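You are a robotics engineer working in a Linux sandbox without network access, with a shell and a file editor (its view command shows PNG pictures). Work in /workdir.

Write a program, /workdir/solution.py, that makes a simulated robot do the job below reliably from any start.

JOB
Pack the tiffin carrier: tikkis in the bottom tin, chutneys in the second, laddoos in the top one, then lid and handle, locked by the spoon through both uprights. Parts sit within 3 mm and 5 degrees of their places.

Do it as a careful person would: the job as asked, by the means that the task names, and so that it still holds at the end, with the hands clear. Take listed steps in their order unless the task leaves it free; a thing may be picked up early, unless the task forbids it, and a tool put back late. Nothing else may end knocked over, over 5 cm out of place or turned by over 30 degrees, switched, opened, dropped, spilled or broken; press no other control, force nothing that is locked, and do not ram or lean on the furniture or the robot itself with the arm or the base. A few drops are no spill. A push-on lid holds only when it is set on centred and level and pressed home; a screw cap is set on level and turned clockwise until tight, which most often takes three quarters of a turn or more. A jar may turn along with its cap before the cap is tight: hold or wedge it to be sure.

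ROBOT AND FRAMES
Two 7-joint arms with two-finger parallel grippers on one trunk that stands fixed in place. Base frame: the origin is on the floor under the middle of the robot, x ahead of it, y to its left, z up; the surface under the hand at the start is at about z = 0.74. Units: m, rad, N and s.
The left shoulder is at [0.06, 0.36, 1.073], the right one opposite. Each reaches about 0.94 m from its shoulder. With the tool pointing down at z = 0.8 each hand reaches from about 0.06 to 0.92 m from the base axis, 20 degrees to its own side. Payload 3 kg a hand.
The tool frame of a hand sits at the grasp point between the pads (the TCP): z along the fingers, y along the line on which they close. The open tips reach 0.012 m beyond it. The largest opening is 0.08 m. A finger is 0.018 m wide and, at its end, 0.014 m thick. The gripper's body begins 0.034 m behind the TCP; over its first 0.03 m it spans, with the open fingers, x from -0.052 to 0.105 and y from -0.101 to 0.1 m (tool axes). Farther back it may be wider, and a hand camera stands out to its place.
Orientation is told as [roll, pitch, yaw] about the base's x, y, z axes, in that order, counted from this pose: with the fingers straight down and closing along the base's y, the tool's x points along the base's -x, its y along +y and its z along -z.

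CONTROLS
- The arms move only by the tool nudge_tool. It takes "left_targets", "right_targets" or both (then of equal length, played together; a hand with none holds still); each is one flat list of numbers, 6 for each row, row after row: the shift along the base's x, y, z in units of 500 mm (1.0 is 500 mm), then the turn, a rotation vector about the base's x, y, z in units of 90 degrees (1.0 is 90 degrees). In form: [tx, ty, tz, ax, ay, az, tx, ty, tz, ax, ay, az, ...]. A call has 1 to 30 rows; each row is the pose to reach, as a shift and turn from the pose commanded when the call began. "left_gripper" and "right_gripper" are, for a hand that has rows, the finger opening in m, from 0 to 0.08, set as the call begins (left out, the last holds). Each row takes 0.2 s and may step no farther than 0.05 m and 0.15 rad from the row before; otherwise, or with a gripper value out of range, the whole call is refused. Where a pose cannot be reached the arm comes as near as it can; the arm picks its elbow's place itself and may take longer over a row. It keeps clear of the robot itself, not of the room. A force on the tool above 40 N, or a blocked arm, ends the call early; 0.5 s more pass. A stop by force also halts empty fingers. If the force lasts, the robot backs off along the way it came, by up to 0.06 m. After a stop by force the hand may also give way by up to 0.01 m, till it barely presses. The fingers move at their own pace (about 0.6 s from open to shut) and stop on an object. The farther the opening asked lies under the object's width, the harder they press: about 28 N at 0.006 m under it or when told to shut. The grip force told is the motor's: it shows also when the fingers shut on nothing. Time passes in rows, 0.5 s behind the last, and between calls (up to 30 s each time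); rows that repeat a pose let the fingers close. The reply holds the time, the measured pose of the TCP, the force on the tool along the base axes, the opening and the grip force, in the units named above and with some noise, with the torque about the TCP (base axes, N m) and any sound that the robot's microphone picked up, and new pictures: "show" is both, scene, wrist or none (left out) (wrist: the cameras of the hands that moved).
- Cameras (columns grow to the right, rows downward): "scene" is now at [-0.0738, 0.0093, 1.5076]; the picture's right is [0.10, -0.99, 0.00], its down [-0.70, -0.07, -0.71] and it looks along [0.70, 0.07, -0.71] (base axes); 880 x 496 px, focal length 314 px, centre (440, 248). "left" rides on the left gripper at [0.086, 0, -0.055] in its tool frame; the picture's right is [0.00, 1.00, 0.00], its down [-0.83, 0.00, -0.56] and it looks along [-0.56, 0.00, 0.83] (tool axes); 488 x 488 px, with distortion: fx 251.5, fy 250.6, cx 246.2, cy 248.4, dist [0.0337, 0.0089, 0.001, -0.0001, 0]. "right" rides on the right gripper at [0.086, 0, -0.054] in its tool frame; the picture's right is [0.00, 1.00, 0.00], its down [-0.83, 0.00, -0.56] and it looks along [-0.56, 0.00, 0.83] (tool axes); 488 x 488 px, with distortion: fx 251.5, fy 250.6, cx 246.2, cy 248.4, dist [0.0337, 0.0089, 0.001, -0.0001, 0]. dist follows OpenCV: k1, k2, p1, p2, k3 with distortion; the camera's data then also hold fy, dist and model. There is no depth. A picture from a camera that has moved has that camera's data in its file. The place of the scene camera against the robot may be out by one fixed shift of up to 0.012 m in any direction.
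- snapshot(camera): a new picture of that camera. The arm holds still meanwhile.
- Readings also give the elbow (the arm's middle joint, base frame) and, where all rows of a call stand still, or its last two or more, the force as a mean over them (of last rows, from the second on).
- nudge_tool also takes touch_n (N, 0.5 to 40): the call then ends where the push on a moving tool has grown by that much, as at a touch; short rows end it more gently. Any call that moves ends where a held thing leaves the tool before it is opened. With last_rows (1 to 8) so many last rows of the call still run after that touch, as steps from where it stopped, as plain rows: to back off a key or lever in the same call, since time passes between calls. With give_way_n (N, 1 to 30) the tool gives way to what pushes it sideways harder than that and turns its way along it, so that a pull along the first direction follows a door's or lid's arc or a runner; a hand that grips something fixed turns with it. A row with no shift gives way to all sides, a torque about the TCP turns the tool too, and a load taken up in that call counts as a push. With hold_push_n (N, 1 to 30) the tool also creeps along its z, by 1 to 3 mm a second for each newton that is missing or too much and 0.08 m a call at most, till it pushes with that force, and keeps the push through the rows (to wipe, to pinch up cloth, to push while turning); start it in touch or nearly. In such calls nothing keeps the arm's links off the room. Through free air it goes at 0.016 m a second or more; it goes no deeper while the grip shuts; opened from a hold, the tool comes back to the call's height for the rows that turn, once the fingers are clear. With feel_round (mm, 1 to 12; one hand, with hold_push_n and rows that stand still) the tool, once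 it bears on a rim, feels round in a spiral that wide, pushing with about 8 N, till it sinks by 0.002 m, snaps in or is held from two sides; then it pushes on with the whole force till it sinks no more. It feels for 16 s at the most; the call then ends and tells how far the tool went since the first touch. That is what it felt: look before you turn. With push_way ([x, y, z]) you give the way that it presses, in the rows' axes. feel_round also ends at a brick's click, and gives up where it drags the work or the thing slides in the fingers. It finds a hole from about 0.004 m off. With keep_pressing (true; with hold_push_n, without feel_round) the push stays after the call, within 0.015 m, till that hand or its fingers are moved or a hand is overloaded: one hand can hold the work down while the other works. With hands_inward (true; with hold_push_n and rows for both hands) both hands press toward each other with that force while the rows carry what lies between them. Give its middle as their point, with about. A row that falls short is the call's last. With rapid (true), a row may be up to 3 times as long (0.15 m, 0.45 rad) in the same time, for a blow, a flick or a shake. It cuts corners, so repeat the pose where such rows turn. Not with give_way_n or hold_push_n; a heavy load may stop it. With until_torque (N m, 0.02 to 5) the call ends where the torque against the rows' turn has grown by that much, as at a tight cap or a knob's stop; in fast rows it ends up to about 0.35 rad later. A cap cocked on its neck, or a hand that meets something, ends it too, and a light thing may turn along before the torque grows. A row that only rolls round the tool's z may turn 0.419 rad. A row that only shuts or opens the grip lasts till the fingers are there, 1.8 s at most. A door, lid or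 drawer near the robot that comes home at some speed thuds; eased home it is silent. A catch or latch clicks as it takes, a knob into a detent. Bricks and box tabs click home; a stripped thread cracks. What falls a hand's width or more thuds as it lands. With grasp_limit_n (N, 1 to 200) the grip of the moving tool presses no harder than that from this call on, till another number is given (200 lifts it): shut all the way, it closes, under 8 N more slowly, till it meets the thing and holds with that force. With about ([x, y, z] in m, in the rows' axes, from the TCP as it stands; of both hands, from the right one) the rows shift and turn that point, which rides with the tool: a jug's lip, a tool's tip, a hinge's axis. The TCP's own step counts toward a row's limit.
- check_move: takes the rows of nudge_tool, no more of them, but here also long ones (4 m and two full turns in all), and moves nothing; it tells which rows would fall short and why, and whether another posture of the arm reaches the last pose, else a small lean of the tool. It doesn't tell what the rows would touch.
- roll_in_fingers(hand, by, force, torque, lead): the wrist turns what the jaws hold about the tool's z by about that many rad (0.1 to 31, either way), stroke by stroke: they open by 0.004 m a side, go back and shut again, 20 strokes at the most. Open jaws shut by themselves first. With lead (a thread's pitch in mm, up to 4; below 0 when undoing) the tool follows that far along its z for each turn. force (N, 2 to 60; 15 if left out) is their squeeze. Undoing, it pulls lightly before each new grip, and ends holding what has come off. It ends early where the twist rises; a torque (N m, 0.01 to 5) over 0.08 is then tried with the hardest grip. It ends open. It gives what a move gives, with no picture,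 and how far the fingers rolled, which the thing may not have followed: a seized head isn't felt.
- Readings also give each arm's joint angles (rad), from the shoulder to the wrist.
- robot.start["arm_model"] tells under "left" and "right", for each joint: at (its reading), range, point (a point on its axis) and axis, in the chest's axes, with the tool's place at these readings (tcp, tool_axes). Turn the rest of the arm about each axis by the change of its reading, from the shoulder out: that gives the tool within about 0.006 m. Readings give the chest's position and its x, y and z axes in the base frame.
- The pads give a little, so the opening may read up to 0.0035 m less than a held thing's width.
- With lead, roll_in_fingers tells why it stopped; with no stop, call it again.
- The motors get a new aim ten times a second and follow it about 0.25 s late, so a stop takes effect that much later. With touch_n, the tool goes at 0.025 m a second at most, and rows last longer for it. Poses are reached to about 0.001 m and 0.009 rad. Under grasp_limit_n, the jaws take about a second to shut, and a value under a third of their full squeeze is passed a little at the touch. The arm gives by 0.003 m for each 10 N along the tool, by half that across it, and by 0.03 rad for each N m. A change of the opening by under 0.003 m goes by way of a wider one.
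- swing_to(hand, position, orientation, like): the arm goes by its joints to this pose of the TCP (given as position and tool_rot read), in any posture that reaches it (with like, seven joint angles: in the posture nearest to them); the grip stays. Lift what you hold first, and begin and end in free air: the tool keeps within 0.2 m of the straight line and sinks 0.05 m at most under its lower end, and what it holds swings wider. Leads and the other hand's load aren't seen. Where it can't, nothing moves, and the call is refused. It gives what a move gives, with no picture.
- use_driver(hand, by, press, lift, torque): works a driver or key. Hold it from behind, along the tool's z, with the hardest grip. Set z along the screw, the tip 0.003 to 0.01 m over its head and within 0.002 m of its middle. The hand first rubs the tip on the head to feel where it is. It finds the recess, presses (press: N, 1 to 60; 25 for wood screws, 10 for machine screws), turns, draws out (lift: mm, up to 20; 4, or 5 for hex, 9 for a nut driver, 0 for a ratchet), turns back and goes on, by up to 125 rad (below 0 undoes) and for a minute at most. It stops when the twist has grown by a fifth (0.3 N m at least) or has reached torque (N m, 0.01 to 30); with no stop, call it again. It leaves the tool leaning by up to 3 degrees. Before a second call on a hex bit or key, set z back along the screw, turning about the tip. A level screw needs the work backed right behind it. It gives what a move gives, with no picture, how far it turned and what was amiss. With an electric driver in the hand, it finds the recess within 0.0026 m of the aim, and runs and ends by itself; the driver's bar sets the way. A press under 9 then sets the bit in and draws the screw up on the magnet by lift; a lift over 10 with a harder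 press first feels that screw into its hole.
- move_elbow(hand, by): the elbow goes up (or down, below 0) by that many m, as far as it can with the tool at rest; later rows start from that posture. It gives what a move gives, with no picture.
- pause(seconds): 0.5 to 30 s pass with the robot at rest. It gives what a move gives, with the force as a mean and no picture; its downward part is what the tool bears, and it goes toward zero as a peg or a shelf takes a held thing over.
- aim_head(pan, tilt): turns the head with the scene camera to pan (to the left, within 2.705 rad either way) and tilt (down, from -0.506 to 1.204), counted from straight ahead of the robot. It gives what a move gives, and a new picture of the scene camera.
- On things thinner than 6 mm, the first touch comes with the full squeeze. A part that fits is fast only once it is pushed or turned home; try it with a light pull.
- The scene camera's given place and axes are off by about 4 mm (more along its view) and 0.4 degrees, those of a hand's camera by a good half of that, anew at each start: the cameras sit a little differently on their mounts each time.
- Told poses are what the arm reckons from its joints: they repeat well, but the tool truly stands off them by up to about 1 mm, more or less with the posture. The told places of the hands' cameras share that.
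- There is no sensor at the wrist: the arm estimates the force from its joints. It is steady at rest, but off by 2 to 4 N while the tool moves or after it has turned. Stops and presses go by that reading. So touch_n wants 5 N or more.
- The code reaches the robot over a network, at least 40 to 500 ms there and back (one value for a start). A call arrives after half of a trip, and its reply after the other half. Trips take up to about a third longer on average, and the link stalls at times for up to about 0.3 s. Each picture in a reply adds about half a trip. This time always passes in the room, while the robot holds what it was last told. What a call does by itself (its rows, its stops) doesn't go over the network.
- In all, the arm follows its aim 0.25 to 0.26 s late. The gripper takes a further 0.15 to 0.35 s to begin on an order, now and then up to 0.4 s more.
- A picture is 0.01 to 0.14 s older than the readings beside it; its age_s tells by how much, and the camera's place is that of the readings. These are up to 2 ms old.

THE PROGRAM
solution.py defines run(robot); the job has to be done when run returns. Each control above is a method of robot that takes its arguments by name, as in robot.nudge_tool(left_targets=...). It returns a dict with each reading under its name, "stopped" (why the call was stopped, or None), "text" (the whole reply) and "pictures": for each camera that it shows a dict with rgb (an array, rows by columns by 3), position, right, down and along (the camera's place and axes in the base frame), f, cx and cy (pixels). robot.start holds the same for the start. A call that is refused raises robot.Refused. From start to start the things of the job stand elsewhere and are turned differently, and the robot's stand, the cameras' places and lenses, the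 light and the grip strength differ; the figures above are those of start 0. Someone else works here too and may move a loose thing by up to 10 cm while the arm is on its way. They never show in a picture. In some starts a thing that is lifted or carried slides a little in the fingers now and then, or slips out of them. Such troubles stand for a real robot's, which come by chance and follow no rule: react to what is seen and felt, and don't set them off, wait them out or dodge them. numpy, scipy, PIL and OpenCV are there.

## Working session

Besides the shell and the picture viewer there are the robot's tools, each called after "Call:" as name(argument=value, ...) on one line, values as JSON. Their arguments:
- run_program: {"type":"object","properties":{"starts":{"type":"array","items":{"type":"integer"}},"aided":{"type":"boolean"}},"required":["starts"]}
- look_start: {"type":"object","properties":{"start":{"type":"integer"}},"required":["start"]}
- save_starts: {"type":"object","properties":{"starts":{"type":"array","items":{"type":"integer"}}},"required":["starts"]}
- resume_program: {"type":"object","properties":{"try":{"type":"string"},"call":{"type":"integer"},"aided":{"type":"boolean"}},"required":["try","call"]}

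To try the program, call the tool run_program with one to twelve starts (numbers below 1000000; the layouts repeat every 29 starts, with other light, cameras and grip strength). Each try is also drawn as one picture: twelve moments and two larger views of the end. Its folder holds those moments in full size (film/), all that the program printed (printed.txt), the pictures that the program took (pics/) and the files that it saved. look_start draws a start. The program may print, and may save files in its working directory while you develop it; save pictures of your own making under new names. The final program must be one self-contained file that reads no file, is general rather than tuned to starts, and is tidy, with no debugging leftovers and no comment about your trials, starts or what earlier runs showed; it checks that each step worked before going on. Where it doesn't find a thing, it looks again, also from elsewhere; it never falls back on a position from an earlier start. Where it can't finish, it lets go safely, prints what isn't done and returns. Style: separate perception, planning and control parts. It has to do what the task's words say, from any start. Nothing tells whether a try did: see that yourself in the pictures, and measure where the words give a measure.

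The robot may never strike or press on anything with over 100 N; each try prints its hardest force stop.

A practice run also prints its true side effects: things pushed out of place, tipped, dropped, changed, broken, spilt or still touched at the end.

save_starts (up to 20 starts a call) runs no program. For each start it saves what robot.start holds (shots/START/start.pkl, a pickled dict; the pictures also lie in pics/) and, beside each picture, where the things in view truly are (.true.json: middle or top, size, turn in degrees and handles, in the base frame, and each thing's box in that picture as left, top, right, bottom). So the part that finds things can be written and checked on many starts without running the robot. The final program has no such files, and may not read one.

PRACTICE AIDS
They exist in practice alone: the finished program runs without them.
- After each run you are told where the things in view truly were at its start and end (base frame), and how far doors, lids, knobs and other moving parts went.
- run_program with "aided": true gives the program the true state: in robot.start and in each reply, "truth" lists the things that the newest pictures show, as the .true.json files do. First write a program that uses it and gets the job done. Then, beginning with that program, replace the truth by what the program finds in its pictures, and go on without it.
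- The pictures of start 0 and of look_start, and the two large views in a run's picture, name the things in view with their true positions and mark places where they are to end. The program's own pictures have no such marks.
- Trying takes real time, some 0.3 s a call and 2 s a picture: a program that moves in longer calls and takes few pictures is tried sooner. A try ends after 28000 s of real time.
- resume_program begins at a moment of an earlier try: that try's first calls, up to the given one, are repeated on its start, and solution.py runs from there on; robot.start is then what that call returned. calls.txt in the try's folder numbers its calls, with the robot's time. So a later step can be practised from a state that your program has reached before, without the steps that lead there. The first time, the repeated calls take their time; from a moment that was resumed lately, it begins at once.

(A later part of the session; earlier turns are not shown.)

```bash
cd /workdir && cat src/40_find.py
```

```text
# ============================================================================
# Perception: finding the things
# ============================================================================

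CELL, MAP_ORIGIN, MAP_SIZE = 0.002, np.array([0.36, -0.66]), (400, 768)
MAP_POINTS = np.dstack([MAP_ORIGIN + CELL * np.dstack(np.indices(MAP_SIZE)), np.zeros(MAP_SIZE)])
UPRIGHT = [np.eye(3)]
TUMBLED = UPRIGHT + [turn(tilt * DEG * heading(way)) for tilt in (11, 22, 33, 44)
                     for way in ticks(0, 2 * np.pi, 12 / tilt)[1:]]


def cells_of(points, finer=1):
    """Index of the table map's cell under each point; the map's border stands for beyond."""
    return tuple(((points[..., k] - MAP_ORIGIN[k]) * (finer / CELL) + 0.5).astype(int)
                 .clip(0, finer * MAP_SIZE[k] - 1) for k in (0, 1))


def peaks(scores, count, apart):
    """The highest cells of a table map that lie apart, each with its place and score."""
    scores = scores.astype(np.float32)
    for _ in range(count):
        cell = np.unravel_index(scores.argmax(), MAP_SIZE)
        yield cell, MAP_ORIGIN + CELL * np.array(cell), scores[cell]
        cv2.circle(scores, (int(cell[1]), int(cell[0])), round(apart / CELL), -1e9, -1)


class Overlay:
    """Several views laid over one another on level planes, to search the whole table."""

    def __init__(self, views, explained=()):
        """The edges of the explained things are left out of the search."""
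        self.views, self._spectra = views, {}
        self.edges = [view.edge_rays([visible_edges(thing.shape.edges, thing.pose, view)
                                      for thing in explained]) for view in views]

    def spectrum(self, z):
        """Fourier transform of the views' edges on a plane, as doubled-angle complex numbers."""
        if z not in self._spectra:
            field, voters = np.zeros(MAP_SIZE, np.complex64), np.zeros(MAP_SIZE, np.float32)
            for view, (strength, rays) in zip(self.views, self.edges):
                if view.eye[2] > z + 0.05:
                    a, b = view.eye + rays * ((z - view.eye[2]) / rays[..., 2:])
                    way = (b - a) @ [1, 1j, 0]
                    np.add.at(field, cells_of((a + b) / 2), strength * (way / abs(way)) ** 2
                              * np.minimum(abs(way) / CELL, 1))
                    shown = view.shows(MAP_POINTS[4::8, 4::8] + z * Z)
                    voters += np.kron(shown, np.ones((8, 8), bool))
            field[[0, -1]] = field[:, [0, -1]] = 0
            field = ndimage.gaussian_filter(field, 0.9) / (voters + 1.5)
            self._spectra[z] = fft.fft2(field)
        return self._spectra[z]

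    def search(self, shape, heights, turns=UPRIGHT, count=4, where=True):
        """Poses, of the given heights and turns, at which a shape's edges are best borne out."""
        best, choice = np.zeros(MAP_SIZE), np.zeros((*MAP_SIZE, 2), int)
        for which, rotation in enumerate(turns):
            edges = moved_edges(make_pose(rotation=rotation), shape.edges((50 * Z - X) @ rotation))
            edges = edges[np.abs(edges[:, 5]) < 0.5]
            layers, stencils = np.rint(edges[:, 2] / 0.003).astype(int), {}
            for layer in set(layers):
                part, stencil = edges[layers == layer], np.zeros(MAP_SIZE, np.complex64)
                np.add.at(stencil, tuple(np.rint(part[:, :2] / CELL).astype(int).T),
                          (part[:, 3:5] @ [1, 1j]) ** 2)
                stencils[layer] = fft.fft2(stencil).conj()
            for k, z in enumerate(heights):
                scores = fft.ifft2(sum(self.spectrum(round(z + 0.003 * layer, 3)) * stencil
                                       for layer, stencil in stencils.items())).real
                choice[scores > best] = k, which
                best = np.maximum(best, scores)
        return [make_pose((*place, heights[choice[cell][0]]), turns[choice[cell][1]])
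                for cell, place, _ in peaks(best * where, count, 0.06)]

    def patches(self, tint, z, count, where):
        """Middles of the patches that have a colour in many of the views that show them."""
        votes, voters = np.zeros(MAP_SIZE), np.zeros(MAP_SIZE)
        for view in self.views:
            pixels = cv2.resize(view.project(MAP_POINTS[2::5, 1::3] + z * Z), MAP_SIZE[::-1])
            free = view.sample(view.free, pixels) / 255
            votes += free * view.sample(view.tinted(tint).rgb[..., 0], pixels) / 255
            voters += free
        solid = (votes > 0.3 * np.maximum(voters, 2)).astype(np.uint8)
        depth = cv2.GaussianBlur(cv2.distanceTransform(solid, cv2.DIST_L2, 5), (0, 0), 1) * CELL
        return [np.array([*place, z]) for _, place, size in peaks(depth * where, count, 0.028)
                if size > 0.007]


def spread_of(shift=0.01, height=0.005, tilt=0.1, yaw=0.2):
    return [shift, shift, height, tilt, tilt, yaw]


FLAT = spread_of(height=1e-5, tilt=1e-5)
STANDING = spread_of(height=0.0005, tilt=0.01, yaw=0.05)
STANDING_FLAT = spread_of(height=0.0004, tilt=0.002, yaw=0.05)
LYING = spread_of(height=0.0002, tilt=0.001, yaw=0.001)


def away_from(things, distance):
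    """Mask of the table map's cells that are at least that far from the things."""
    places = MAP_POINTS[..., :2]
    return np.all([norm(places - thing.position[:2]) > distance for thing in things], 0)


def nearest_views(views, point, count, blockers=()):
    showing = [view for view in views if view.shows(point[None], blockers)[0]]
    return sorted(showing, key=lambda view: norm(view.eye - point))[:count]


def best_fit(shape, poses, views, spread, blockers=()):
    """The best of the fits that begin at the given poses."""
    views = [view.tinted(shape.tint) for view in views]
    fits = [fit_edges(shape.edges, pose, views, spread, blockers=blockers) for pose in poses]
    return max(fits, key=lambda fit: fit.support * fit.count / (fit.count + 20))


def leanings(pose, angle, count=6):
    """The pose, and the pose leaning by an angle to all sides."""
    return [pose] + [stepped(pose, np.r_[0, 0, 0, angle * heading(2 * np.pi * k / count)])
                     for k in range(count)]


def pick_apart(found, counts, apart, least):
    """Turns the best (shape, fit) pairs into things: so many of a shape, none in another's place."""
    things = []
    for shape, fit in sorted(found, key=lambda pair: -pair[1].support):
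        if (fit.support > least and fit.count > 30
                and sum(thing.shape is shape for thing in things) < counts[shape]
                and all(norm(thing.position - fit.pose[:3, 3]) > apart for thing in things)):
            things.append(Thing(shape, fit.pose))
            things[-1].fit = fit  # DBG
    return things


def seat(frame, level):
    """Where a part of the stack belongs in the frame."""
    return frame.pose @ make_pose(SEAT_HEIGHTS[level] * Z)


def fit_vessel(shape, pose, views, blockers=()):
    """A tin or the lid near a pose, upright or leaning."""
    grid = pose_grid(pose, x=(0.009, 0.003), y=(0.009, 0.003), z=(0.012, 0.004),
                     rx=(10 * DEG, 5 * DEG), ry=(10 * DEG, 5 * DEG))
    starts = distinct(rank_poses(shape.edges, grid, views, most=60), 3, 0.006)
    return best_fit(shape, [pose, *starts], views, spread_of(), blockers)


def find_frame(overlay, stack, last):
    """The frame's pose, known by its uprights and by the vessels that are stacked in it."""
    vessels = list(zip([part.shape for part in stack if part.shape in (TIN, LID)], SEAT_HEIGHTS))
    shape, height = [(FRAME, 0.0), *vessels][-1]
    found = []
    for pose in overlay.search(shape, [TABLE_Z + height], count=3) + ([last.pose] if last else []):
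        views = nearest_views(overlay.views, pose[:3, 3], 8)
        start = level_pose((*pose[:2, 3], TABLE_Z), 90 * DEG)
        hidden = [Thing(vessel, shifted(start, z * Z)) for vessel, z in vessels]
        start = rank_poses(UPRIGHTS, pose_grid(start, rz=(90 * DEG, 1.5 * DEG)), views)[0]
        frame = best_fit(FRAME, [start], views, FLAT, hidden)
        posts = fit_edges(UPRIGHTS, frame.pose, views, FLAT, (2,), hidden)
        if posts.support > 0.3:
            found.append((posts.support * frame.support, frame.pose))
    print("frames", [(round(s, 2), p[:2, 3].round(3).tolist()) for s, p in found])  # DBG
    return max(found, key=lambda entry: entry[0], default=(0, None))[1]


def find_vessels(overlay, counts, known, heights, turns=UPRIGHT, where=True):
    """The tins and the lid that stand about at one of the heights."""
    found = []
    for shape in filter(counts.get, counts):
        for pose in overlay.search(shape, heights, turns, 2 + counts[shape], where):
            fit = fit_vessel(shape, pose, nearest_views(overlay.views, pose[:3, 3], 6), known)
            if (min(heights) - 0.004 < fit.pose[2, 3] < max(heights) + 0.008
                    and all(norm(thing.position - fit.pose[:3, 3]) > 0.012
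                            for thing in known if thing.shape is not FRAME)):
                found.append((shape, fit))
    return pick_apart(found, counts, 0.1, 0.4)


def find_furnishings(overlay, known):
    """The two mats, and the card that stands behind them."""
    things, yaws = [], [turn(yaw * DEG * Z) for yaw in range(-30, 31)]
    ahead = MAP_POINTS[..., 0]
    for _ in MATS:
        poses = overlay.search(MATS[0], [TABLE_Z], yaws, 6,
                               away_from(things, 0.35) & (ahead > 0.6) & (ahead < 0.9))
        found = [(shape, best_fit(shape, [pose @ make_pose(y * Y) for pose in poses for y in ys],
                                  overlay.views, FLAT, known))
                 for shape, ys in zip(MATS, [(0,), (-0.01, 0.01)])]
        things += pick_apart(found, dict.fromkeys(MATS, 1), 1.0, 0.35)
    poses = [rank_poses(CARD.edges, pose_grid(pose, x=(0.009, 0.003), y=(0.15, 0.003)), overlay.views)[0]
             for pose in overlay.search(CARD, [TABLE_Z], yaws, 4, ahead > 0.89)]
    return things + pick_apart([(CARD, best_fit(CARD, poses, overlay.views, FLAT, known))],
                               {CARD: 1}, 0, 0.3)


def find_tool(overlay, shape, known):
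    """The handle or the spoon, on the rests or else lying lower."""
    turns = [turn(yaw * DEG * Z) for yaw in np.arange(0, 360 if shape is SPOON else 180, 1.5)]
    spread = [0.01, 0.01, 0.005, 0.002 if shape is SPOON else 0.1, 0.05, 0.2]
    for heights in ([REST_Z], [TABLE_Z, TABLE_Z + 0.006, MAT_Z, MAT_Z + 0.006]):
        fits = [best_fit(shape, pose_grid(pose, ry=(3 * DEG, 3 * DEG))[1:],
                         nearest_views(overlay.views, pose[:3, 3], 6), spread, known)
                for pose in overlay.search(shape, heights, turns, 6)]
        if found := pick_apart([(shape, fit) for fit in fits], {shape: 1}, 0, 0.6):
            return found
    return []


def find_food(overlay, counts, z, known, where):
    """Pieces of food that rest at about that height, within a mask of the table map."""
    found = []
    for tint in dict.fromkeys(shape.tint for shape in counts):
        shapes = [shape for shape in counts if shape.tint == tint]
        above = 0.009 if tint == "orange" else 0.023
        for place in overlay.patches(tint, z + above, 6 * len(shapes), where):
            views = nearest_views(overlay.views, place, 5, known)
            for shape in shapes:
                tinted = [view.tinted(tint) for view in views]
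                grid = pose_grid(level_pose((*place[:2], z + shape.height / 2)),
                                 x=(0.012, 0.003), y=(0.012, 0.003), z=(0.015, 0.003))
                start = rank_poses(shape.edges, grid, tinted, 2.0, known, 30)[0]
                fit = best_fit(shape, leanings(start, (65 if shape is LADDOO else 25) * DEG),
                               views, spread_of(tilt=0.3, yaw=1e-3), known)
                if abs(fit.pose[2, 3] - start[2, 3]) < 0.012:
                    found.append((shape, fit))
    return pick_apart(found, counts, 0.022, 0.45)


def follow(thing, views, blockers, spread):
    """Finds a thing again near where it was. Tells whether it is there."""
    tinted = [view.tinted(thing.shape.tint) for view in views]
    grid = pose_grid(thing.pose, x=(spread[0], 0.0015), y=(spread[1], 0.0015))
    start = rank_poses(thing.shape.edges, grid, tinted, blockers=blockers)[0]
    fit = best_fit(thing.shape, [thing.pose, start], views, spread, blockers)
    print("follow", thing.shape.name, (step_between(thing.pose, fit.pose) * 1e3).round(1), round(fit.support, 2), fit.count)  # DBG
    if fit.support < 0.4 or fit.count < 12:
        return False
    thing.pose = fit.pose
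    return True


def fit_in_hand(shape, in_hand, tool, views, blockers=()):
    """Where a held thing is in the tool frame, or None if the views don't show it there."""
    back, views = inverse(in_hand), [view.tinted(shape.tint) for view in views]
    if shape.tint:
        spread = [2e-5, 2e-4, 5e-4, 1e-3, 1e-3, 1e-3]
        grid = [shifted(tool, -sag * Z) for sag in [0, *ticks(-0.004, 0.012, 0.001)]]
    elif shape is SPOON:
        spread = [2e-3, 2e-3, 2e-3, 0.002, 0.05, 0.01] if len(views) > 1 else [1e-3, 2e-5, 1e-3, 1e-3, 0.05, 1e-4]
        grid = pose_grid(tool, x=(0.003, 0.003), z=(0.004, 0.001), ry=(12 * DEG, 0.5 * DEG))
    else:
        spread = [2e-3, 1e-4, 2e-3, 0.03, 0.05, 0.002]
        grid = pose_grid(tool, x=(0.004, 0.002), z=(0.006, 0.002), rx=(7.5 * DEG, 1.5 * DEG),
                         ry=(9 * DEG, 1.5 * DEG))

    def model(eye):
        return moved_edges(in_hand, shape.edges(apply(back, eye)))

    starts = distinct(rank_poses(model, grid, views, 2.0, blockers, 70), 3, 0.003)
    fits = [fit_edges(model, start, views, spread, blockers=blockers) for start in [tool, *starts]]
    fit = max(fits, key=lambda fit: fit.support + 0.15 * (fit is fits[0])
              - 15 * norm(step_between(tool, fit.pose)[:3]))
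    print("in hand", shape.name, (step_between(np.eye(4), inverse(tool) @ fit.pose) * 1e3).round(1), round(fit.support, 2), fit.count)  # DBG
    return inverse(tool) @ fit.pose @ in_hand if fit.support > 0.25 else None


def find_on_stack(scene, views):
    """The next part of the stack if it lies on the carrier, however far it has gone home."""
    level, blockers = len(scene.stack), [scene.frame, *scene.stack]
    shape, home = STACK[level], seat(scene.frame, level)
    if shape is SPOON:
        hole = make_pose(-UPRIGHT_X * X)
        slants = pose_grid(home @ hole @ make_pose(rotation=turn(-5 * DEG * Y)),
                           ry=(6 * DEG, DEG), rz=(4 * DEG, DEG)) @ inverse(hole)
        depths = pose_grid(make_pose(-0.04 * X), x=(0.06, 0.002))
        grid = np.vstack([[home], *(slant @ depths for slant in slants)])
    else:
        grid = pose_grid(shifted(home, 0.01 * Z), z=(0.012, 0.002),
                         rx=(12 * DEG, 3 * DEG), ry=(10 * DEG, 2 * DEG))
    starts = distinct(rank_poses(shape.edges, grid, views, blockers=blockers), 4, 0.003)
    spread = [0.01, 0.01, 0.005, 0.002 if shape is SPOON else 0.05, 0.05, 0.05]
    fit = best_fit(shape, starts, views, spread, blockers)
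    print("on stack", shape.name, (step_between(np.eye(4), inverse(home) @ fit.pose) * 1e3).round(1), round(fit.support, 2), fit.count)  # DBG
    return pick_apart([(shape, fit)] * int(fit.pose[2, 3] > home[2, 3] - 0.004), {shape: 1}, 0, 0.5)


def levelled(pose, z=None):
    position = pose[:3, 3] if z is None else (*pose[:2, 3], z)
    return make_pose(position, turn_onto(pose[:3, 2], Z) @ pose[:3, :3])


class Scene:
    """Everything on the table: the carrier as far as it is built, and what lies about."""

    def __init__(self):
        self.frame = None
        self.stack = []  # the parts that are known to sit in the frame
        self.packed = []  # the food in the top tin
        self.loose, self.furnishings = [], []

    def find_all(self, views):
        """Finds the carrier and the loose things anew. Tells whether the frame was seen."""
        overlay, level = Overlay(views), len(self.stack)
        pose = find_frame(overlay, self.stack, self.frame)
        if pose is None:
            return False
        self.frame = self.frame or Thing(FRAME, pose)
        self.move_carrier(pose)
        self.loose = find_on_stack(self, nearest_views(views, seat(self.frame, level)[:3, 3], 6))
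        self.loose += find_vessels(overlay, self.missing(TIN, LID), self.blockers(),
                                   ticks(TABLE_Z, MAT_Z, 0.007), where=away_from([self.frame], 0.1))
        if len(self.furnishings) <= len(MATS):
            self.furnishings = []
            self.furnishings = find_furnishings(overlay, self.things)
        if any(self.missing(TIN, LID).values()):
            heights = TABLE_Z + np.arange(0.006, max(0.07, SEAT_HEIGHTS[level] + 0.04), 0.009)
            self.loose += find_vessels(Overlay(views, self.things), self.missing(TIN, LID),
                                       self.blockers(), heights, TUMBLED)
        blockers = self.blockers()
        wanted = {shape: len(places) for menu in MENU[max(0, level - 1):]
                  for shape, places in menu.items()}
        self.loose += find_food(overlay, wanted, MAT_Z, blockers, away_from(self.stack, TIN_RADIUS))
        for shape, count in self.missing(HANDLE, SPOON).items():
            self.loose += find_tool(overlay, shape, blockers) if count else []
        for thing in self.loose:
            self.rest(thing)
        return True

    def count_packed(self, overlay):
        """Finds the food in the top tin."""
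        tin, floor = self.stack[-1], self.tin_floor()[2, 3]
        wanted = {shape: len(places) for shape, places in self.menu().items()}
        self.packed = find_food(overlay, wanted, floor + 0.006, [self.frame, tin],
                                ~away_from([tin], TIN_RADIUS))
        for food in self.packed:
            z = floor + food.shape.height / 2
            if food.position[2] < z + 0.004:
                flat = best_fit(food.shape, [level_pose((*food.position[:2], z))],
                                overlay.views, FLAT, [self.frame, tin])
                print("flat", round(flat.support, 2), round(food.fit.support, 2), round(tilt_of(food.pose) / DEG))  # DBG
                food.pose = flat.pose if flat.support > 0.45 else food.pose
        print("packed", [(f.shape.name, (apply(inverse(self.tin_floor()), f.position) * 1e3).round(1).tolist(), round(tilt_of(f.pose) / DEG)) for f in self.packed])  # DBG

    def move_carrier(self, pose):
        """Gives the frame a new pose; what it holds goes along."""
        change = pose @ inverse(self.frame.pose)
        for thing in self.stack + self.packed:
            thing.pose = change @ thing.pose
        self.frame.pose = pose

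    @property
    def things(self):
        carrier = [self.frame, *self.stack, *self.packed] if self.frame else []
        return carrier + self.loose + self.furnishings

    def besides(self, *left_out):
        return [thing for thing in self.things if thing not in left_out]

    def loose_ones(self, *shapes):
        return [thing for thing in self.loose if thing.shape in shapes]

    def missing(self, *shapes):
        """How many parts of each shape have not been found."""
        found = [thing.shape for thing in self.things]
        return {shape: STACK.count(shape) - found.count(shape) for shape in shapes}

    def blockers(self, thing=None):
        """What may hide a thing from a camera."""
        return [other for other in self.besides(thing) if other.shape not in MATS and (
            thing is None or flat_distance(thing.pose, other.pose) < 0.17)]

    def floor_z(self, points):
        """The height of the table or the mat under points."""
        points = np.asarray(points) * (1, 1, 0) + (TABLE_Z + 0.001) * Z
        covered = np.zeros(points.shape[:-1], bool)
        for mat in self.furnishings:
            if mat.shape in MATS:
                covered |= mat.hides(100 * Z, points)
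        return np.where(covered, MAT_Z, TABLE_Z)

    def lay_flat(self, food):
        food.pose = levelled(food.pose, self.floor_z(food.position) + food.shape.height / 2)

    def rest(self, thing):
        """Levels a thing's pose where the thing must be lying flat on what is under it."""
        shape = thing.shape
        if shape.tint:
            floors = self.floor_z(thing.position + revolved([(0, 0), (shape.radius - 0.003, 0)]))
            if (floors[0] == floors.max()
                    and abs(thing.position[2] - floors[0] - shape.height / 2) < 0.005
                    and tilt_of(thing.pose) < (40 if shape is LADDOO else 24) * DEG):
                self.lay_flat(thing)
        elif tilt_of(thing.pose) < 3 * DEG and shape is not SPOON:
            z = min((TABLE_Z, MAT_Z, REST_Z), key=lambda z: abs(z - thing.position[2]))
            thing.pose = levelled(thing.pose, z if abs(z - thing.position[2]) < 0.003 else None)

    def menu(self):
        return MENU[len(self.stack) - 1]

    def lacking(self):
        """The kinds of food of which the top tin has too few."""
        packed = [food.shape for food in self.packed]
        return [shape for shape, places in self.menu().items() if packed.count(shape) < len(places)]

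    def tin_floor(self):
        """The pose of the top tin's floor, with the frame's axes."""
        floor = seat(self.frame, len(self.stack) - 1) @ make_pose(TIN_FLOOR * Z)
        floor[:2, 3] = self.stack[-1].position[:2]
        return floor

    def arrived(self):
        """The next part of the stack if it lies on the carrier, else None."""
        return next((part for part in self.loose_ones(STACK[len(self.stack)])
                     if flat_distance(part.pose, self.frame.pose) < 0.1
                     and part.position[2] > seat(self.frame, len(self.stack))[2, 3] - 0.02), None)

    def tip_of(self, spoon):
        """How far the spoon's tip lies beyond the frame's middle."""
        return apply(inverse(self.frame.pose) @ spoon.pose, STEM_HALF * X)[0]

    def is_seated(self, part):
        """Whether the next part has gone down on the stack, or the spoon through both holes."""
        off = apply(inverse(seat(self.frame, len(self.stack))), part.position)
        print("seated?", part.shape.name, (off * 1e3).round(1), round(tilt_of(part.pose) / DEG, 1))  # DBG
        if part.shape is SPOON:
            return self.tip_of(part) > UPRIGHT_X + 0.002 and norm(off[1:]) < 0.004
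        most_tilt = (4 if part.shape is HANDLE else 1.6) * DEG
        return norm(off[:2]) < 0.005 and off[2] < 0.0025 and tilt_of(part.pose) < most_tilt
```

```bash
cd /workdir && cat src/50_plan.py
```

```text
# ============================================================================
# Planning: room and reach
# ============================================================================

SHOULDERS = {"left": np.array([0.06, 0.36, 1.073]), "right": np.array([0.06, -0.36, 1.073])}
MIDDLE_TWIST = {"left": -45 * DEG, "right": 45 * DEG}
CAMERA_PLACE, CAMERA_DEPRESSION = np.array([0.086, 0, -0.054]), 56 * DEG
FINGER_WIDTH = 0.018
CARRY_Z = 0.822
MARGINS = np.array([1, 2, 3, 5, 8, 12, 22])  # sideways clearances, in mm
MARGIN_COSTS = np.array([6, 3.7, 2.2, 1, 0.4, 0.1, 0])
LIFT_COST = 400


def tapered(spacing, *sections):
    """Points on the end and sides of a block whose sections are (z, x from, x to, y from, y to)."""
    def slab(z, x0, x1, y0, y1, filled=False):
        points = Box((x0, y0, z), (x1, y1, z)).skin(spacing)
        rim = np.isin(points[:, 0], (x0, x1)) | np.isin(points[:, 1], (y0, y1))
        return np.unique(points[rim | filled], axis=0)

    return np.vstack([slab(*sections[0], filled=True)] + [
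        slab(*section) for a, b in zip(sections, sections[1:])
        for section in np.linspace(a, b, len(ticks(b[0], a[0], spacing)))[1:]])


FINGER = tapered(0.003, (0.012, -0.009, 0.009, 0, 0.014), (-0.004, -0.009, 0.009, 0, 0.015),
                 (-0.025, -0.0105, 0.0105, 0, 0.0264), (-0.034, -0.0105, 0.0105, 0, 0.0264))
HAND_BODY = np.vstack([
    tapered(0.005, (-0.0335, -0.016, 0.016, -0.099, 0.099), (-0.038, -0.020, 0.020, -0.103, 0.103),
            (-0.107, -0.027, 0.027, -0.103, 0.103)),
    tapered(0.005, *[(z, -0.054, -0.028, -0.018, 0.018) for z in (-0.043, -0.082)]),  # drive
    tapered(0.005, *[(z, 0.071, 0.109, -0.023, 0.023) for z in (-0.046, -0.082)]),  # camera
    tapered(0.005, *[(z, 0.028, 0.075, -0.012, 0.012) for z in (-0.066, -0.09)]),  # its stalk
    tapered(0.005, *[(z, -0.040, 0.040, 0.02, 0.089) for z in (-0.110, -0.145)]),  # wrist's bulge
    Cup(0.047, -0.17, -0.107, -0.107).skin(0.005)])


def hand_points(opening):
    """Points on the hand, in the tool frame."""
    finger = FINGER + opening / 2 * Y
    return np.vstack([finger, finger * (1, -1, 1), HAND_BODY])


def twist_of(side, tools):
    """How far the last joint is from the middle of its range, roughly."""
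    yaw = np.arctan2(-tools[..., 1, 0] - tools[..., 0, 1], tools[..., 1, 1] - tools[..., 0, 0])
    return wrap(yaw - bearing(tools[..., :3, 3] - SHOULDERS[side]) - MIDDLE_TWIST[side])


def wrist_of(side, tools):
    """The middle of the wrist and the axis that it bends about."""
    axis = tools[..., :3, 2]
    behind = tools[..., :3, 3] - 0.207 * axis
    hinge = unit(np.cross(axis, SHOULDERS[side] - behind))
    return behind + 0.088 * np.cross(hinge, axis), hinge


def posture_cost(side, tools):
    """0 for a comfortable pose, more near the arm's limits, infinite beyond them."""
    to_wrist = wrist_of(side, tools)[0] - SHOULDERS[side]
    strains = np.array([(norm(to_wrist) - 0.655) / 0.061, (0.42 - norm(to_wrist)) / 0.15,
                        (abs(twist_of(side, tools)) - 120 * DEG) / (32 * DEG),
                        (-0.2 - (unit(to_wrist) * tools[..., :3, 2]).sum(-1)) / 0.3]).clip(0)
    return np.where(strains.max(0) > 1, np.inf, 3 * (strains ** 2).sum(0)
                    + 0.05 * abs(twist_of(side, tools) + MIDDLE_TWIST[side]))


def rest_poses(things):
    """Where the hands wait: not far beyond the mats, since a wall may stand beside the table."""
    mats = [thing.position[1] for thing in things if thing.shape in MATS]
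    asides = {"left": max(mats, default=0) - 0.04, "right": min(mats, default=0) + 0.04}
    ranges = {"left": (0.2, 0.45), "right": (-0.25, 0.0)}
    return {side: make_pose(SHOULDERS[side] - 0.06 * Z
                            + 0.6 * heading(np.arcsin(np.clip(aside, *ranges[side]) / 0.6)), TOOL_DOWN)
            for side, aside in asides.items()}


class Relief:
    """The height of what stands on the table, per square mm, widened by each of the margins."""

    def __init__(self, things, shunned=()):
        """Tool poses like the shunned ones cost more."""
        self.shunned = shunned
        left, right = (rest[1, 3] for rest in rest_poses(things).values())
        self.lanes = {"left": (right + 0.27, left + 0.03), "right": (right - 0.03, left - 0.27)}
        heights = np.full(2 * np.array(MAP_SIZE), TABLE_Z, np.float32)
        for thing in things:
            skin = thing.skin()
            np.maximum.at(heights, cells_of(skin, 2), skin[:, 2].astype(np.float32))
        layers = []
        for step in np.diff(MARGINS, prepend=0):
            disc = norm(np.dstack(np.mgrid[-step:step + 1, -step:step + 1])) <= step + 0.45
            layers.append(heights := cv2.dilate(heights, disc.astype(np.uint8)))
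        self.layers = np.dstack(layers)

    def heights(self, points):
        return self.layers[cells_of(points, 2)]

    def lifts(self, side, tools, points):
        """Per tool pose and margin: how far a hand with these points must rise to be clear."""
        points = points @ tools[:, :3, :3].transpose(0, 2, 1) + tools[:, None, :3, 3]
        wrist, hinge = wrist_of(side, tools)
        barrel = np.stack([wrist + along * hinge + across * np.cross(hinge, Z) - 0.056 * Z
                           for along in np.linspace(-0.1, 0.1, 7) for across in (-0.02, 0.02)], 1)
        return np.maximum((self.heights(points) - points[..., 2:].astype(np.float32)).max(1) + 0.0012,
                          (self.heights(barrel)[..., -1:] - barrel[..., 2:]).max(1))

    def cheapest(self, side, tools, points, most_lift, extra=0.0):
        """Of several tool poses the best: its cost, the lift that it needs, and its index."""
        costs, lifts = posture_cost(side, tools) + extra, np.zeros(len(tools))
        low, high = self.lanes[side]
        across = np.array([tools[:, 1, 3], wrist_of(side, tools)[0][:, 1]])
        costs[(across.min(0) < low) | (across.max(0) > high)] = np.inf
        for tool in self.shunned:
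            costs += 4 * (np.abs(tools - tool) < (0.2, 0.2, 0.2, 0.02)).all((1, 2))
        totals = costs.copy()
        for thinning, count in [(29, len(tools)), (5, 48), (1, 16)]:
            order = np.argsort(totals)
            kept = order[:count][np.isfinite(totals[order[:count]])]
            totals[:] = np.inf
            if len(kept):
                needed = self.lifts(side, tools[kept], points[::thinning]).clip(0)
                prices = np.where(needed > most_lift, np.inf, MARGIN_COSTS + LIFT_COST * needed)
                totals[kept] = costs[kept] + prices.min(1)
                lifts[kept] = needed[np.arange(len(kept)), prices.argmin(1)]
        return totals.min(), lifts[totals.argmin()], totals.argmin()

    def gate(self, side, tool, points):
        """The roomiest pose a little above a tight one, to come and go by."""
        offsets = revolved([(0, 0.055), (0.004, 0.055), (0.008, 0.055)], 0.005)
        gates = np.array([shifted(tool, offset) for offset in offsets])
        return gates[(self.lifts(side, gates, points) <= 0).sum(1).argmax()]

    def route(self, side, start, goal, points):
        """A path that rises from the start, passes over everything and comes down on the goal."""
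        stops = [start, goal]
        twist = twist_of(side, goal) - twist_of(side, start)
        twist += wrap(bearing(goal[:3, 3] - SHOULDERS[side]) - bearing(start[:3, 3] - SHOULDERS[side]))
        if abs(twist) > 2.4:
            upright = turn(twist / 2 * Z) @ turn_onto(start[:3, 2], -Z) @ start[:3, :3]
            stops.insert(1, make_pose((start[:3, 3] + goal[:3, 3]) / 2, upright))
        path = [start] + [blend(a, b, share) for a, b in zip(stops, stops[1:])
                          for share in np.linspace(0, 1, 21)[1:]]
        needed = [tool[2, 3] + max(0, lift + 0.015, CARRY_Z - apply(tool, points)[:, 2].min())
                  for tool, lift in zip(path, self.lifts(side, np.array(path), points[::3])[:, -1])]
        needed = ndimage.maximum_filter1d(needed, 3)
        needed = np.minimum(np.maximum.accumulate(needed), np.maximum.accumulate(needed[::-1])[::-1])
        return [shifted(tool, (z - tool[2, 3]) * Z) for tool, z in zip(path, needed)] + [goal]


# ============================================================================
# Planning: grips
# ============================================================================

ALL_SPINS = np.arange(0, 360, 3) * DEG
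AHEAD = np.arange(-30, 31, 15) * DEG


class Grip:
    """A way to hold a shape: the spot on it, where on the pads that lies, and the hand's lean."""

    def __init__(self, spot, width, pad=(0, 0, 0), yaw=0, pitch=0, roll=0, spins=ALL_SPINS,
                 force=200, room=0.016, slack=0.0, cost=0.0):
        lean = turn(yaw * DEG * Z) @ turn(roll * DEG * X) @ turn(pitch * DEG * Y)
        self.tool = make_pose(spot, lean @ TOOL_DOWN) @ make_pose(-np.array(pad))
        self.width, self.spins, self.force, self.slack = width, spins, force, slack
        self.opening, self.release = width + room, width + 0.004
        self.cost = cost + (np.hypot(pitch, roll) / 25) ** 2


def food_grips(shape, height, depth, leans, offsets=(0,)):
    pitches = [0, *leans, *(-lean for lean in leans)]
    return [Grip(height * Z, 2 * shape.radius, (offset * np.sign(pitch), 0, depth), pitch=pitch,
                 force=10, room=room, slack=0.002, cost=cost + 300 * offset)
            for pitch in pitches for offset in offsets for room, cost in [(0.016, 0), (0.007, 2)]]


def rim_grips(height, depth):
    return [Grip((0, TIN_WALL / 2 - TIN_RADIUS, height - depth), TIN_WALL, pitch=pitch, room=0.014)
            for pitch in range(-40, 41, 10)]


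GRIPS = {
    TIKKI: food_grips(TIKKI, 0.0, 0.005, (11, 14, 17, 20, 30, 40, 50, 60), (0, 0.003)),
    LADDOO: food_grips(LADDOO, 0.0, 0.005, range(9, 64, 9)),
    MINT: food_grips(MINT, 0.012, 0.006, range(8, 73, 8)),
    TAMARIND: food_grips(TAMARIND, 0.012, 0.006, range(8, 73, 8)),
    TIN: rim_grips(TIN_HEIGHT, 0.013),
    LID: rim_grips(LID_HEIGHT, -0.004),
    FRAME: [Grip((UPRIGHT_X, 0, 0.146), 0.0025, yaw=yaw, pitch=pitch, spins=(0, np.pi), room=0.02)
            for yaw in (-90, 90) for pitch in (0, -15, 15, -30, 30)],
    HANDLE: [Grip(GRIP_Z * Z, 2 * GRIP_RADIUS, 0.003 * Z, pitch=pitch, roll=roll, spins=(0, np.pi),
                  room=0.024, cost=abs(pitch) / 15)
             for pitch in (0, -20, 20) for roll in (0, -15, 15, -30, 30, -45, 45)],
    SPOON: [Grip((along - STEM_HALF, 0, STEM_HEIGHT / 2), STEM_WIDTH, depth * Z, pitch=pitch,
                 spins=(0,), room=0.012)
            for along, depth, pitch in [(0.012, 0.004, 0), (0.012, 0.004, -15), (0.0125, 0.0035, -30)]],
}
SPOON_MIDDLE_GRIPS = [
    Grip((along, 0, STEM_HEIGHT / 2), STEM_WIDTH, 0.005 * Z, yaw=yaw, roll=roll, spins=(0,),
         room=0.012, slack=0.0055, cost=20 * (along + 0.055))
    for along in (-0.055, -0.04, -0.025) for yaw in (0, 180) for roll in range(-32, 33, 8)]


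def spun(pose, spins):
    """A pose turned about its own z, by one angle or by each of several."""
    turns = np.tile(np.eye(4), np.shape(spins) + (1, 1))
    turns[..., :3, :3] = turn(np.multiply.outer(spins, Z))
    return pose @ turns


class Transfer:
    """How one hand moves one thing: the grip, the thing's spin at both ends, and lifts."""

    def __init__(self, cost, side, grip, spin, raised, goal, goal_spin, drop):
        self.cost, self.side, self.grip, self.spin, self.raised = cost, side, grip, spin, raised
        self.goal, self.goal_spin, self.drop = goal, goal_spin, drop


def plan_transfer(relief, thing, goals, most_drop=0.0, sides=("right", "left"), grips=None):
    """The cheapest way to bring a thing to one of the goal poses, or None."""
    best = None
    for grip in sorted(grips or GRIPS[thing.shape], key=lambda grip: grip.cost) if goals else []:
        taking, leaving = hand_points(grip.opening), hand_points(grip.release)
        holds = spun(np.eye(4), grip.spins) @ grip.tool
        for side in sides:
            cost = grip.cost + 0.7 * sides.index(side)
            if best and cost >= best.cost:
                continue
            take, raised, first = relief.cheapest(side, thing.pose @ holds, taking, grip.slack)
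            if take == np.inf or best and cost + take >= best.cost:
                continue
            ends = np.vstack([shifted(goal, raised * Z) @ holds for goal in goals])
            tilts = np.repeat([tilt_of(goal) - tilt_of(goals[0]) for goal in goals], len(holds))
            leave, drop, last = relief.cheapest(side, ends, leaving, most_drop, 8 * tilts)
            if cost + take + leave < (best.cost if best else np.inf):
                best = Transfer(cost + take + leave, side, grip, grip.spins[first], raised,
                                last // len(holds), grip.spins[last % len(holds)], drop)
    return best


# ============================================================================
# Planning: places
# ============================================================================

def free_distance(things):
    """Per cell of the table map: how far the nearest of the things is."""
    free = np.ones(MAP_SIZE, np.uint8)
    for thing in things:
        free[cells_of(thing.skin())] = 0
    return cv2.distanceTransform(free, cv2.DIST_L2, 5) * CELL


def working_area(scene, inset):
    """Mask of the table map's cells on the mats or between them, that far in from their ends."""
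    corners = np.vstack([mat.skin()[::500] for mat in scene.furnishings if mat.shape in MATS])
    area = np.zeros(MAP_SIZE, np.uint8)
    cv2.fillConvexPoly(area, cv2.convexHull(np.int32(cells_of(corners)).T[:, ::-1].copy()), 1)
    return cv2.distanceTransform(area, cv2.DIST_L2, 5) * CELL > inset


def viewpoint(relief, side, target, distance, depression, azimuths=ALL_SPINS[::5], keep_from=None):
    """A free tool pose from which a hand's camera looks down on a point at about some angle."""
    points = hand_points(0.08)
    other_hand = None if keep_from is None else cKDTree(keep_from)
    for farther in np.linspace(0, 1, 6):
        angle = depression + 0.4 * farther * (40 * DEG - depression)
        tools = []
        for azimuth, above in itertools.product(azimuths, (0, 12 * DEG, 24 * DEG)):
            pitch = np.clip(angle - above - CAMERA_DEPRESSION, -40 * DEG, 0)
            rotation = turn(azimuth * Z) @ turn(pitch * Y) @ TOOL_DOWN
            sight = np.cos(angle) * heading(azimuth) - np.sin(angle) * Z
            eye = target - (distance + 0.1 * farther) * sight
            tool = make_pose(eye - rotation @ CAMERA_PLACE, rotation)
            if not other_hand or other_hand.query(apply(tool, points[::3]))[0].min() > 0.035:
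                tools.append(tool)
        if tools:
            cost, _, best = relief.cheapest(side, np.array(tools), points + 0.015 * Z, 0)
            if cost < np.inf:
                return tools[best]
    return None


def spoon_place(scene):
    """Where the spoon lies with its bowl on one of the handle's rests and its stem on the other."""
    mat = [thing for thing in scene.furnishings if thing.shape is MATS[0]][0]
    first, second = (np.array([x, y, REST_Z - TABLE_Z]) for x, y in HANDLE_RESTS)
    span = norm(second - first)
    slope = make_pose(rotation=turn(BOWL_DEPTH / span * Y))
    return (mat.pose @ level_pose(second, 90 * DEG) @ slope
            @ make_pose((STEM_HALF + BOWL_LENGTH / 2 - span) * X))


def farther_shoulder():
    """Per cell of the table map: how far the farther one of the shoulders is."""
    return np.max([norm((MAP_POINTS - shoulder)[..., :2]) for shoulder in SHOULDERS.values()], 0)


def frame_stand(scene):
    """Where the empty frame should stand for both arms to work at it; that may be where it is."""
    frame = scene.frame
    beside_mats, beside_parts, beside_all = (
        free_distance(things) - FRAME_RADIUS
        for things in (scene.furnishings, scene.loose_ones(*STACK), scene.loose))
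    covered = sum(~away_from([food], FRAME_RADIUS + 0.012 + food.shape.radius)
                  for food in scene.loose if food.shape.tint)
    far, from_left = farther_shoulder(), norm((MAP_POINTS - SHOULDERS["left"])[..., :2])
    costs = (far.clip(0.70) + 2 * (far - 0.81).clip(0) + 2 * (0.6 - from_left).clip(0)
             + 3 * (0.015 - beside_mats).clip(0) + (0.04 - beside_all).clip(0, 0.028)
             + 0.025 * covered + 0.1 * norm((MAP_POINTS - frame.position)[..., :2]))
    askew = wrap(bearing(frame.pose[:3, 0]) - 90 * DEG, np.pi)
    allowed = (beside_mats > 0.006) & (beside_parts > 0.012) & working_area(scene, 0.05)
    _, place, merit = next(peaks(np.where(allowed, -costs, -9), 1, 0.01))
    if merit == -9 or abs(askew) < 15 * DEG and costs[cells_of(frame.position)] + merit < 0.03:
        return frame.pose
    return level_pose((*place, TABLE_Z), 90 * DEG)


def is_hemmed_in(food, frame, furnishings):
    """Whether the carrier would cover a piece of food, or keep the hands from it in its turn."""
    turn_of_food = [food.shape in menu for menu in MENU].index(True)
    tins = [Thing(TIN, seat(frame, level)) for level in range(turn_of_food + 1)]
    plan = plan_transfer(Relief([frame, *tins, *furnishings]), food, [food.pose])
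    return (flat_distance(food.pose, frame.pose) < FRAME_RADIUS + 0.01 + food.shape.radius
            or not plan or plan.cost > 14)


def parking_places(scene, food, keep_free=()):
    """Free, flat places where a piece of food will stand upright when it is let go."""
    others = [other for other in [*scene.besides(food), *keep_free] if other.shape not in MATS]
    frames = [other for other in others if other.shape is FRAME]
    floors, room = scene.floor_z(MAP_POINTS), free_distance(others)
    flat = ndimage.maximum_filter(floors, 35) == ndimage.minimum_filter(floors, 35)
    merits = 3 * room.clip(0, 0.06) + 2 * free_distance(frames).clip(0, 0.1) - farther_shoulder()
    allowed = flat & working_area(scene, 0.005) & (room > food.shape.radius + 0.01)
    places = []
    for cell, place, merit in peaks(np.where(allowed, merits, -9), 3, 0.04):
        for pose in leanings(level_pose((*place, 0)), 15 * DEG, 4) if merit > -9 else []:
            lowest = apply(pose, food.shape.skin)[:, 2].min()
            places.append(shifted(pose, (floors[cell] + 0.0015 - lowest) * Z))
    return places


def food_places(scene, food):
    """The unclaimed places for a piece of food on the top tin's floor, moved to where it fits."""
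    shape, back = food.shape, inverse(scene.tin_floor())
    others = [(other.shape, apply(back, other.position)[:2])
              for other in scene.packed if other is not food]
    places = list(np.array(scene.menu()[shape]))
    for kind, spot in others:
        if kind is shape:
            places.pop(norm(places - spot).argmin())
    spots = revolved([(r, 0) for r in ticks(0, TIN_RADIUS - 0.006 - shape.radius, 0.001)], 0.001)
    spots = np.vstack([*places, spots[:, :2]])
    for kind, spot in others:
        spots = spots[norm(spots - spot) > shape.radius + kind.radius + 0.001]
    return [make_pose((*spots[norm(spots - place).argmin()], shape.height / 2))
            for place in places if len(spots)]


def packing_order(food):
    """Food that lies on something else comes first, then the rest from right to left."""
    return food.position[2] < MAT_Z + food.shape.height / 2 + 0.005, food.position[1]
```

```bash
cd /workdir && cat src/60_control.py
```

```text
# ============================================================================
# Control
# ============================================================================

REST_SWIVEL = -0.25


class Trouble(Exception):
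    """A step did not go as planned; the job looks again and tries anew."""


def require(condition, trouble):
    if not condition:
        raise Trouble(trouble)


def timed_legs(path, stride):
    """Cuts a path at its corners into legs of rows that speed up and slow down gently."""
    points = path[:1]
    for pose in path[1:]:
        if np.abs(step_between(points[-1], pose)).max() > 5e-5:
            points.append(pose)
    if len(points) == 1:
        return [points]
    steps = np.array([step_between(a, b) for a, b in zip(points, points[1:])])
    steps /= np.repeat([stride, 0.135], 3)
    marks = np.r_[0, np.cumsum(np.maximum(norm(steps[:, :3]), norm(steps[:, 3:])))]
    corners = marks[np.r_[True, (unit(steps[1:]) * unit(steps[:-1])).sum(1) < 0.4, True]]
    cuts = np.unique(np.concatenate([ticks(a, b, 19) for a, b in zip(corners, corners[1:])]))
    legs = []
    for begin, length in zip(cuts, np.diff(cuts)):
        rows = np.arange(np.ceil(length + min(2, 2 * length)))
        speeds = np.minimum(3, np.minimum(rows + 1, len(rows) - rows))
        places = np.interp(begin + length * np.cumsum(speeds) / speeds.sum(), marks,
                           np.arange(len(points)))
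        legs.append([blend(points[k], points[k + 1], place - k) for k, place in
                     zip(np.minimum(places.astype(int), len(points) - 2), places)])
    return legs


class Rig:
    """The robot, its latest readings and its two arms."""

    def __init__(self, robot):
        self.robot, self.readings = robot, dict(robot.start)
        self.arms = {side: Arm(self, side) for side in ("left", "right")}
        self.left, self.right = self.arms.values()

    def call(self, control, **arguments):
        try:
            reply = getattr(self.robot, control)(**arguments)
        except self.robot.Refused as refusal:
            raise Trouble(f"{control} was refused: {refusal}") from refusal
        self.readings.update(reply)
        return reply

    def nudge(self, rows, **options):
        """Plays rows of poses on one arm or both. Gives why that stopped early, or None."""
        count = max(map(len, rows.values()))
        for arm, poses in rows.items():
            steps = [step_between(arm.aim, pose) for pose in (poses + poses[-1:] * count)[:count]]
            options[arm.side + "_targets"] = (steps / np.repeat([0.5, np.pi / 2], 3)).ravel().tolist()
        stopped = self.call("nudge_tool", **options)["stopped"]
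        for arm, poses in rows.items():
            lost = stopped or arm.miss(poses[-1]) > 0.003
            arm.aim = blend(poses[-1], arm.pose, 1 if lost else 0.2)
        return stopped

    def go_both(self, goals):
        """Moves both arms straight through free air."""
        legs = {arm: timed_legs([arm.aim, goal], 0.045) for arm, goal in goals.items()}
        for k in range(max(map(len, legs.values()))):
            stopped = self.nudge({arm: own[k] + own[k][-1:] for arm, own in legs.items() if k < len(own)})
            if stopped:
                raise Trouble(f"the arms were stopped: {stopped}")


class Arm:
    """One arm with its gripper and camera."""

    def __init__(self, rig, side):
        self.rig, self.side = rig, side
        self.mount = inverse(self.pose) @ camera_pose(rig.readings["pictures"][side])
        self.mount_error = np.zeros(6)
        self.aim = self.pose  # the commanded pose, which rows count from

    def reading(self, name):
        return np.array(self.rig.readings[f"{self.side}_{name}"], float)

    @property
    def pose(self):
        attitude = Rotation.from_euler("xyz", self.reading("tool_rot")).as_matrix()
        return make_pose(self.reading("position"), attitude @ TOOL_DOWN)

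    @property
    def opening(self):
        return float(self.reading("width"))

    @property
    def swivel(self):
        """The upper arm's roll, which drifts from move to move and swings the elbow out."""
        return self.reading("joint angles")[2]

    def straighten(self):
        """Resets the swivel. The hand must be in free air, pointing down and unturned."""
        inward = bearing(self.aim[:3, 3] - SHOULDERS[self.side]) * np.sign(MIDDLE_TWIST[self.side])
        self.aim = self.pose
        self.rig.call("swing_to", hand=self.side, position=self.reading("position").tolist(),
                      orientation=self.reading("tool_rot").tolist(),
                      like=[inward - REST_SWIVEL, 0.2, REST_SWIVEL, 2.0, 0.0, 1.0, inward])

    def look(self, with_readings=False):
        if with_readings:
            self.rig.nudge({self: [self.aim]}, show="wrist")
        else:
            self.rig.call("snapshot", camera=self.side)
        picture = self.rig.readings["pictures"][self.side]
        view = View(picture, camera_pose(picture) @ inverse(self.mount), self.opening)
        view.correct(self.mount_error)
        return view

    def play(self, path, stride, dwell=0, **options):
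        """Follows a path in as few calls as it can. Gives why that stopped early, or None."""
        calls = []
        for leg in timed_legs([self.aim, *path], stride):
            if calls and len(calls[-1]) + len(leg) <= 22:
                calls[-1] += leg
            else:
                calls.append(leg)
        calls[-1] += calls[-1][-1:] * dwell
        for rows in calls:
            if stopped := self.rig.nudge({self: rows}, **options):
                return stopped
        return None

    def miss(self, goal):
        """How far the tool is from a pose; a turn counts by what it moves 0.1 m away."""
        step = step_between(self.pose, goal)
        return max(norm(step[:3]), 0.1 * norm(step[3:]))

    def go(self, *path, stride=0.04, opening=None):
        """Follows a path through free air, setting the fingers on the way."""
        options = {} if opening is None else {self.side + "_gripper": opening}
        for way in (path, path[-1:]):
            if stopped := self.play(way, stride, dwell=1, **options):
                raise Trouble(f"the {self.side} arm was {stopped}")
            if self.miss(path[-1]) < 0.003:
                return
        raise Trouble(f"the {self.side} arm fell {self.miss(path[-1]):.3f} m short")

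    def feel(self, *path, touch=9, stride=0.04):
        """Follows a path slowly until a touch. Gives how far from its end the tool stopped."""
        stopped = self.play(path, stride, touch_n=touch)
        if stopped: print("feel", (step_between(path[-1], self.pose) * 1e3).round(1), stopped[:70], self.reading("force"))  # DBG
        if stopped and "as much as was asked" not in stopped:
            raise Trouble(f"the {self.side} arm was {stopped}")
        return norm(path[-1][:3, 3] - self.pose[:3, 3])

    def fingers(self, opening, force=200):
        self.rig.nudge({self: [self.aim]}, grasp_limit_n=force, **{self.side + "_gripper": opening})
        for _ in range(4):
            before = self.opening
            if abs(before - opening) < 0.001 or opening == 0 and self.reading("finger_force") > 5:
                break
            self.rig.call("pause", seconds=0.5)
```

```bash
cd /workdir && sed -n 245,365p src/20_camera.py
```

```text
        step = np.linalg.solve(information, slopes.T @ (trust * offsets) - stiffness @ away)
    return step, information


class Fit:
    """A fitted pose, the share of its visible edges that were found, and how many there were."""

    def __init__(self, pose, support=0.0, count=0, spread=np.ones(6)):
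        self.pose, self.support, self.count, self.spread = pose, support, count, spread


def fit_edges(model, pose, views, spread, reaches=(5, 3, 2, 1.5), blockers=()):
    """Refines a pose. The spread is how far it may shift along, and turn about, its own axes."""
    prior, axes = pose, np.kron(np.eye(2), pose[:3, :3])
    stiffness = axes / np.square(spread) @ axes.T
    for reach in reaches:
        shown = [(view, visible_edges(model, pose, view, blockers)) for view in views]
        found = [match_edges(view, edges, pose[:3, 3], reach)
                 for view, edges in shown if len(edges)]
        if not found:
            return Fit(pose)
        offsets, weights, slopes = (np.concatenate(part) for part in zip(*found))
        step, information = robust_step(offsets, weights, slopes, 0.6 * reach,
                                        step_between(prior, pose), stiffness)
        pose = stepped(pose, step)
    support = np.mean(weights * np.exp(-0.5 * ((offsets - slopes @ step) / 0.8) ** 2))
    return Fit(pose, support, len(offsets), np.sqrt(np.diag(np.linalg.inv(information))))


def rank_poses(model, poses, views, blur=1.5, blockers=(), most=120):
    """Sorts poses, all near the first, by how well the model's edges lie on the pictures'."""
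    poses = np.asarray(poses)
    scores = np.zeros(len(poses))
    for view in views:
        edges = model(apply(inverse(poses[0]), view.eye))
        for blocker in blockers:
            edges = edges[~blocker.hides(view.eye, apply(poses[0], edges[:, :3]))]
        edges = edges[::max(1, len(edges) // most)]
        rotations = poses[:, :3, :3].transpose(0, 2, 1)
        pixels, normals = view.normals(edges[:, :3] @ rotations + poses[:, None, :3, 3],
                                       edges[:, 3:6] @ rotations)
        field = view.sample(view.edge_field(blur), pixels)
        nx, ny = normals[..., 0], normals[..., 1]
        scores += (field[..., 0] * (nx * nx - ny * ny) + field[..., 1] * 2 * nx * ny).sum(1)
    return poses[np.argsort(-scores)]


def pose_grid(pose, **spans):
    """The pose and a grid round it; spans are (half width, step) for x, y, z, rx, ry, rz."""
    ticks = []
    for name in ("x", "y", "z", "rx", "ry", "rz"):
        half, step = spans.get(name, (0, 1))
        ticks.append(np.arange(-round(half / step), round(half / step) + 1) * step)
    steps = np.vstack([np.zeros(6), list(itertools.product(*ticks))])
    moves = np.tile(np.eye(4), (len(steps), 1, 1))
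    moves[:, :3, :3], moves[:, :3, 3] = turn(steps[:, 3:]), steps[:, :3]
    return pose @ moves


def distinct(poses, count, apart, lever=0.07):
    """The first few poses that differ from one another."""
    kept = []
    for pose in poses[:400]:
        if all(norm(pose[:3, 3] - k[:3, 3]) + lever * np.abs(pose[:3, :3] - k[:3, :3]).max()
               > apart for k in kept):
            kept.append(pose)
        if len(kept) == count:
            break
    return kept


# ============================================================================
# Perception: calibrating a hand camera's mount
# ============================================================================

MOUNT_SPREAD = np.array([0.003, 0.003, 0.004, 0.004, 0.004, 0.004])


def pad_edges(opening):
    """Outline of the two black finger pads as the hand's camera sees it, in the tool frame."""
    edges = []
    for side in (-1, 1):
        for a, b in [((0.00875, 0.001, 0.0102), (0.00875, 0.008, 0.0102)),
                     ((0.00875, 0.0093, 0.009), (0.00875, 0.0093, -0.004)),
                     ((0.007, 0.00815, -0.005), (-0.004, 0.00815, -0.005)),
                     ((-0.00875, 0.007, -0.00495), (-0.00875, 0.001, -0.0047))]:
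            ends = [(x, side * (y + opening / 2), z) for x, y, z in (a, b)]
            edges.append(line_edges(*ends, spacing=0.0007, sign=side))
    return np.vstack(edges)


def find_pads(view):
    """The pads' outline in a picture: its points, and the pixels and normals they appear at."""
    edges = moved_edges(view.tool, pad_edges(view.opening))
    points, signs = edges[:, :3], edges[:, 6]
    shifts = pose_grid(view.pose, x=(0.009, 0.0007), y=(0.009, 0.0007),
                       z=(0.013, 0.0015))[:, :3, 3] - view.eye
    normals = view.normals(points, edges[:, 3:6])[1]
    grey = cv2.GaussianBlur(view.rgb.mean(2, dtype=np.float32), (0, 0), 1.0)
    pixels = view.project(points + shifts[:, None])
    light, dark = (view.sample(grey, pixels + k * signs[:, None] * normals) for k in (2, -2))
    shift = shifts[np.minimum(np.log((light + 10) / (dark + 10)), 0.6).sum(1).argmax()]
    for reach in (4, 2, 1.5):
        offsets, weights, slopes = match_edges(view, moved_edges(make_pose(shift), edges),
                                               view.eye, reach)
        pixels = view.project(points + shift) + offsets[:, None] * normals
        shift = shift + robust_step(offsets, weights, slopes[:, :3], reach,
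                                    np.zeros(3), np.eye(3))[0]
    return points[weights > 0.5], pixels[weights > 0.5], normals[weights > 0.5]


def epipolar_errors(a, b, rays_a, rays_b):
    """How far, in pixels, matched rays of two views are from meeting."""
    rays_a, rays_b = rays_a @ a.pose[:3, :3].T, rays_b @ b.pose[:3, :3].T
    plane_a, plane_b = np.cross(rays_a, b.eye - a.eye), np.cross(rays_b, b.eye - a.eye)
    return a.focal[0] * (plane_a * rays_b).sum(1) / np.hypot(norm(plane_a), norm(plane_b))


def match_features(views):
    """Pairs of views with the camera rays of the spots that both show."""
    sift = cv2.SIFT_create(nfeatures=900, contrastThreshold=0.015)
```

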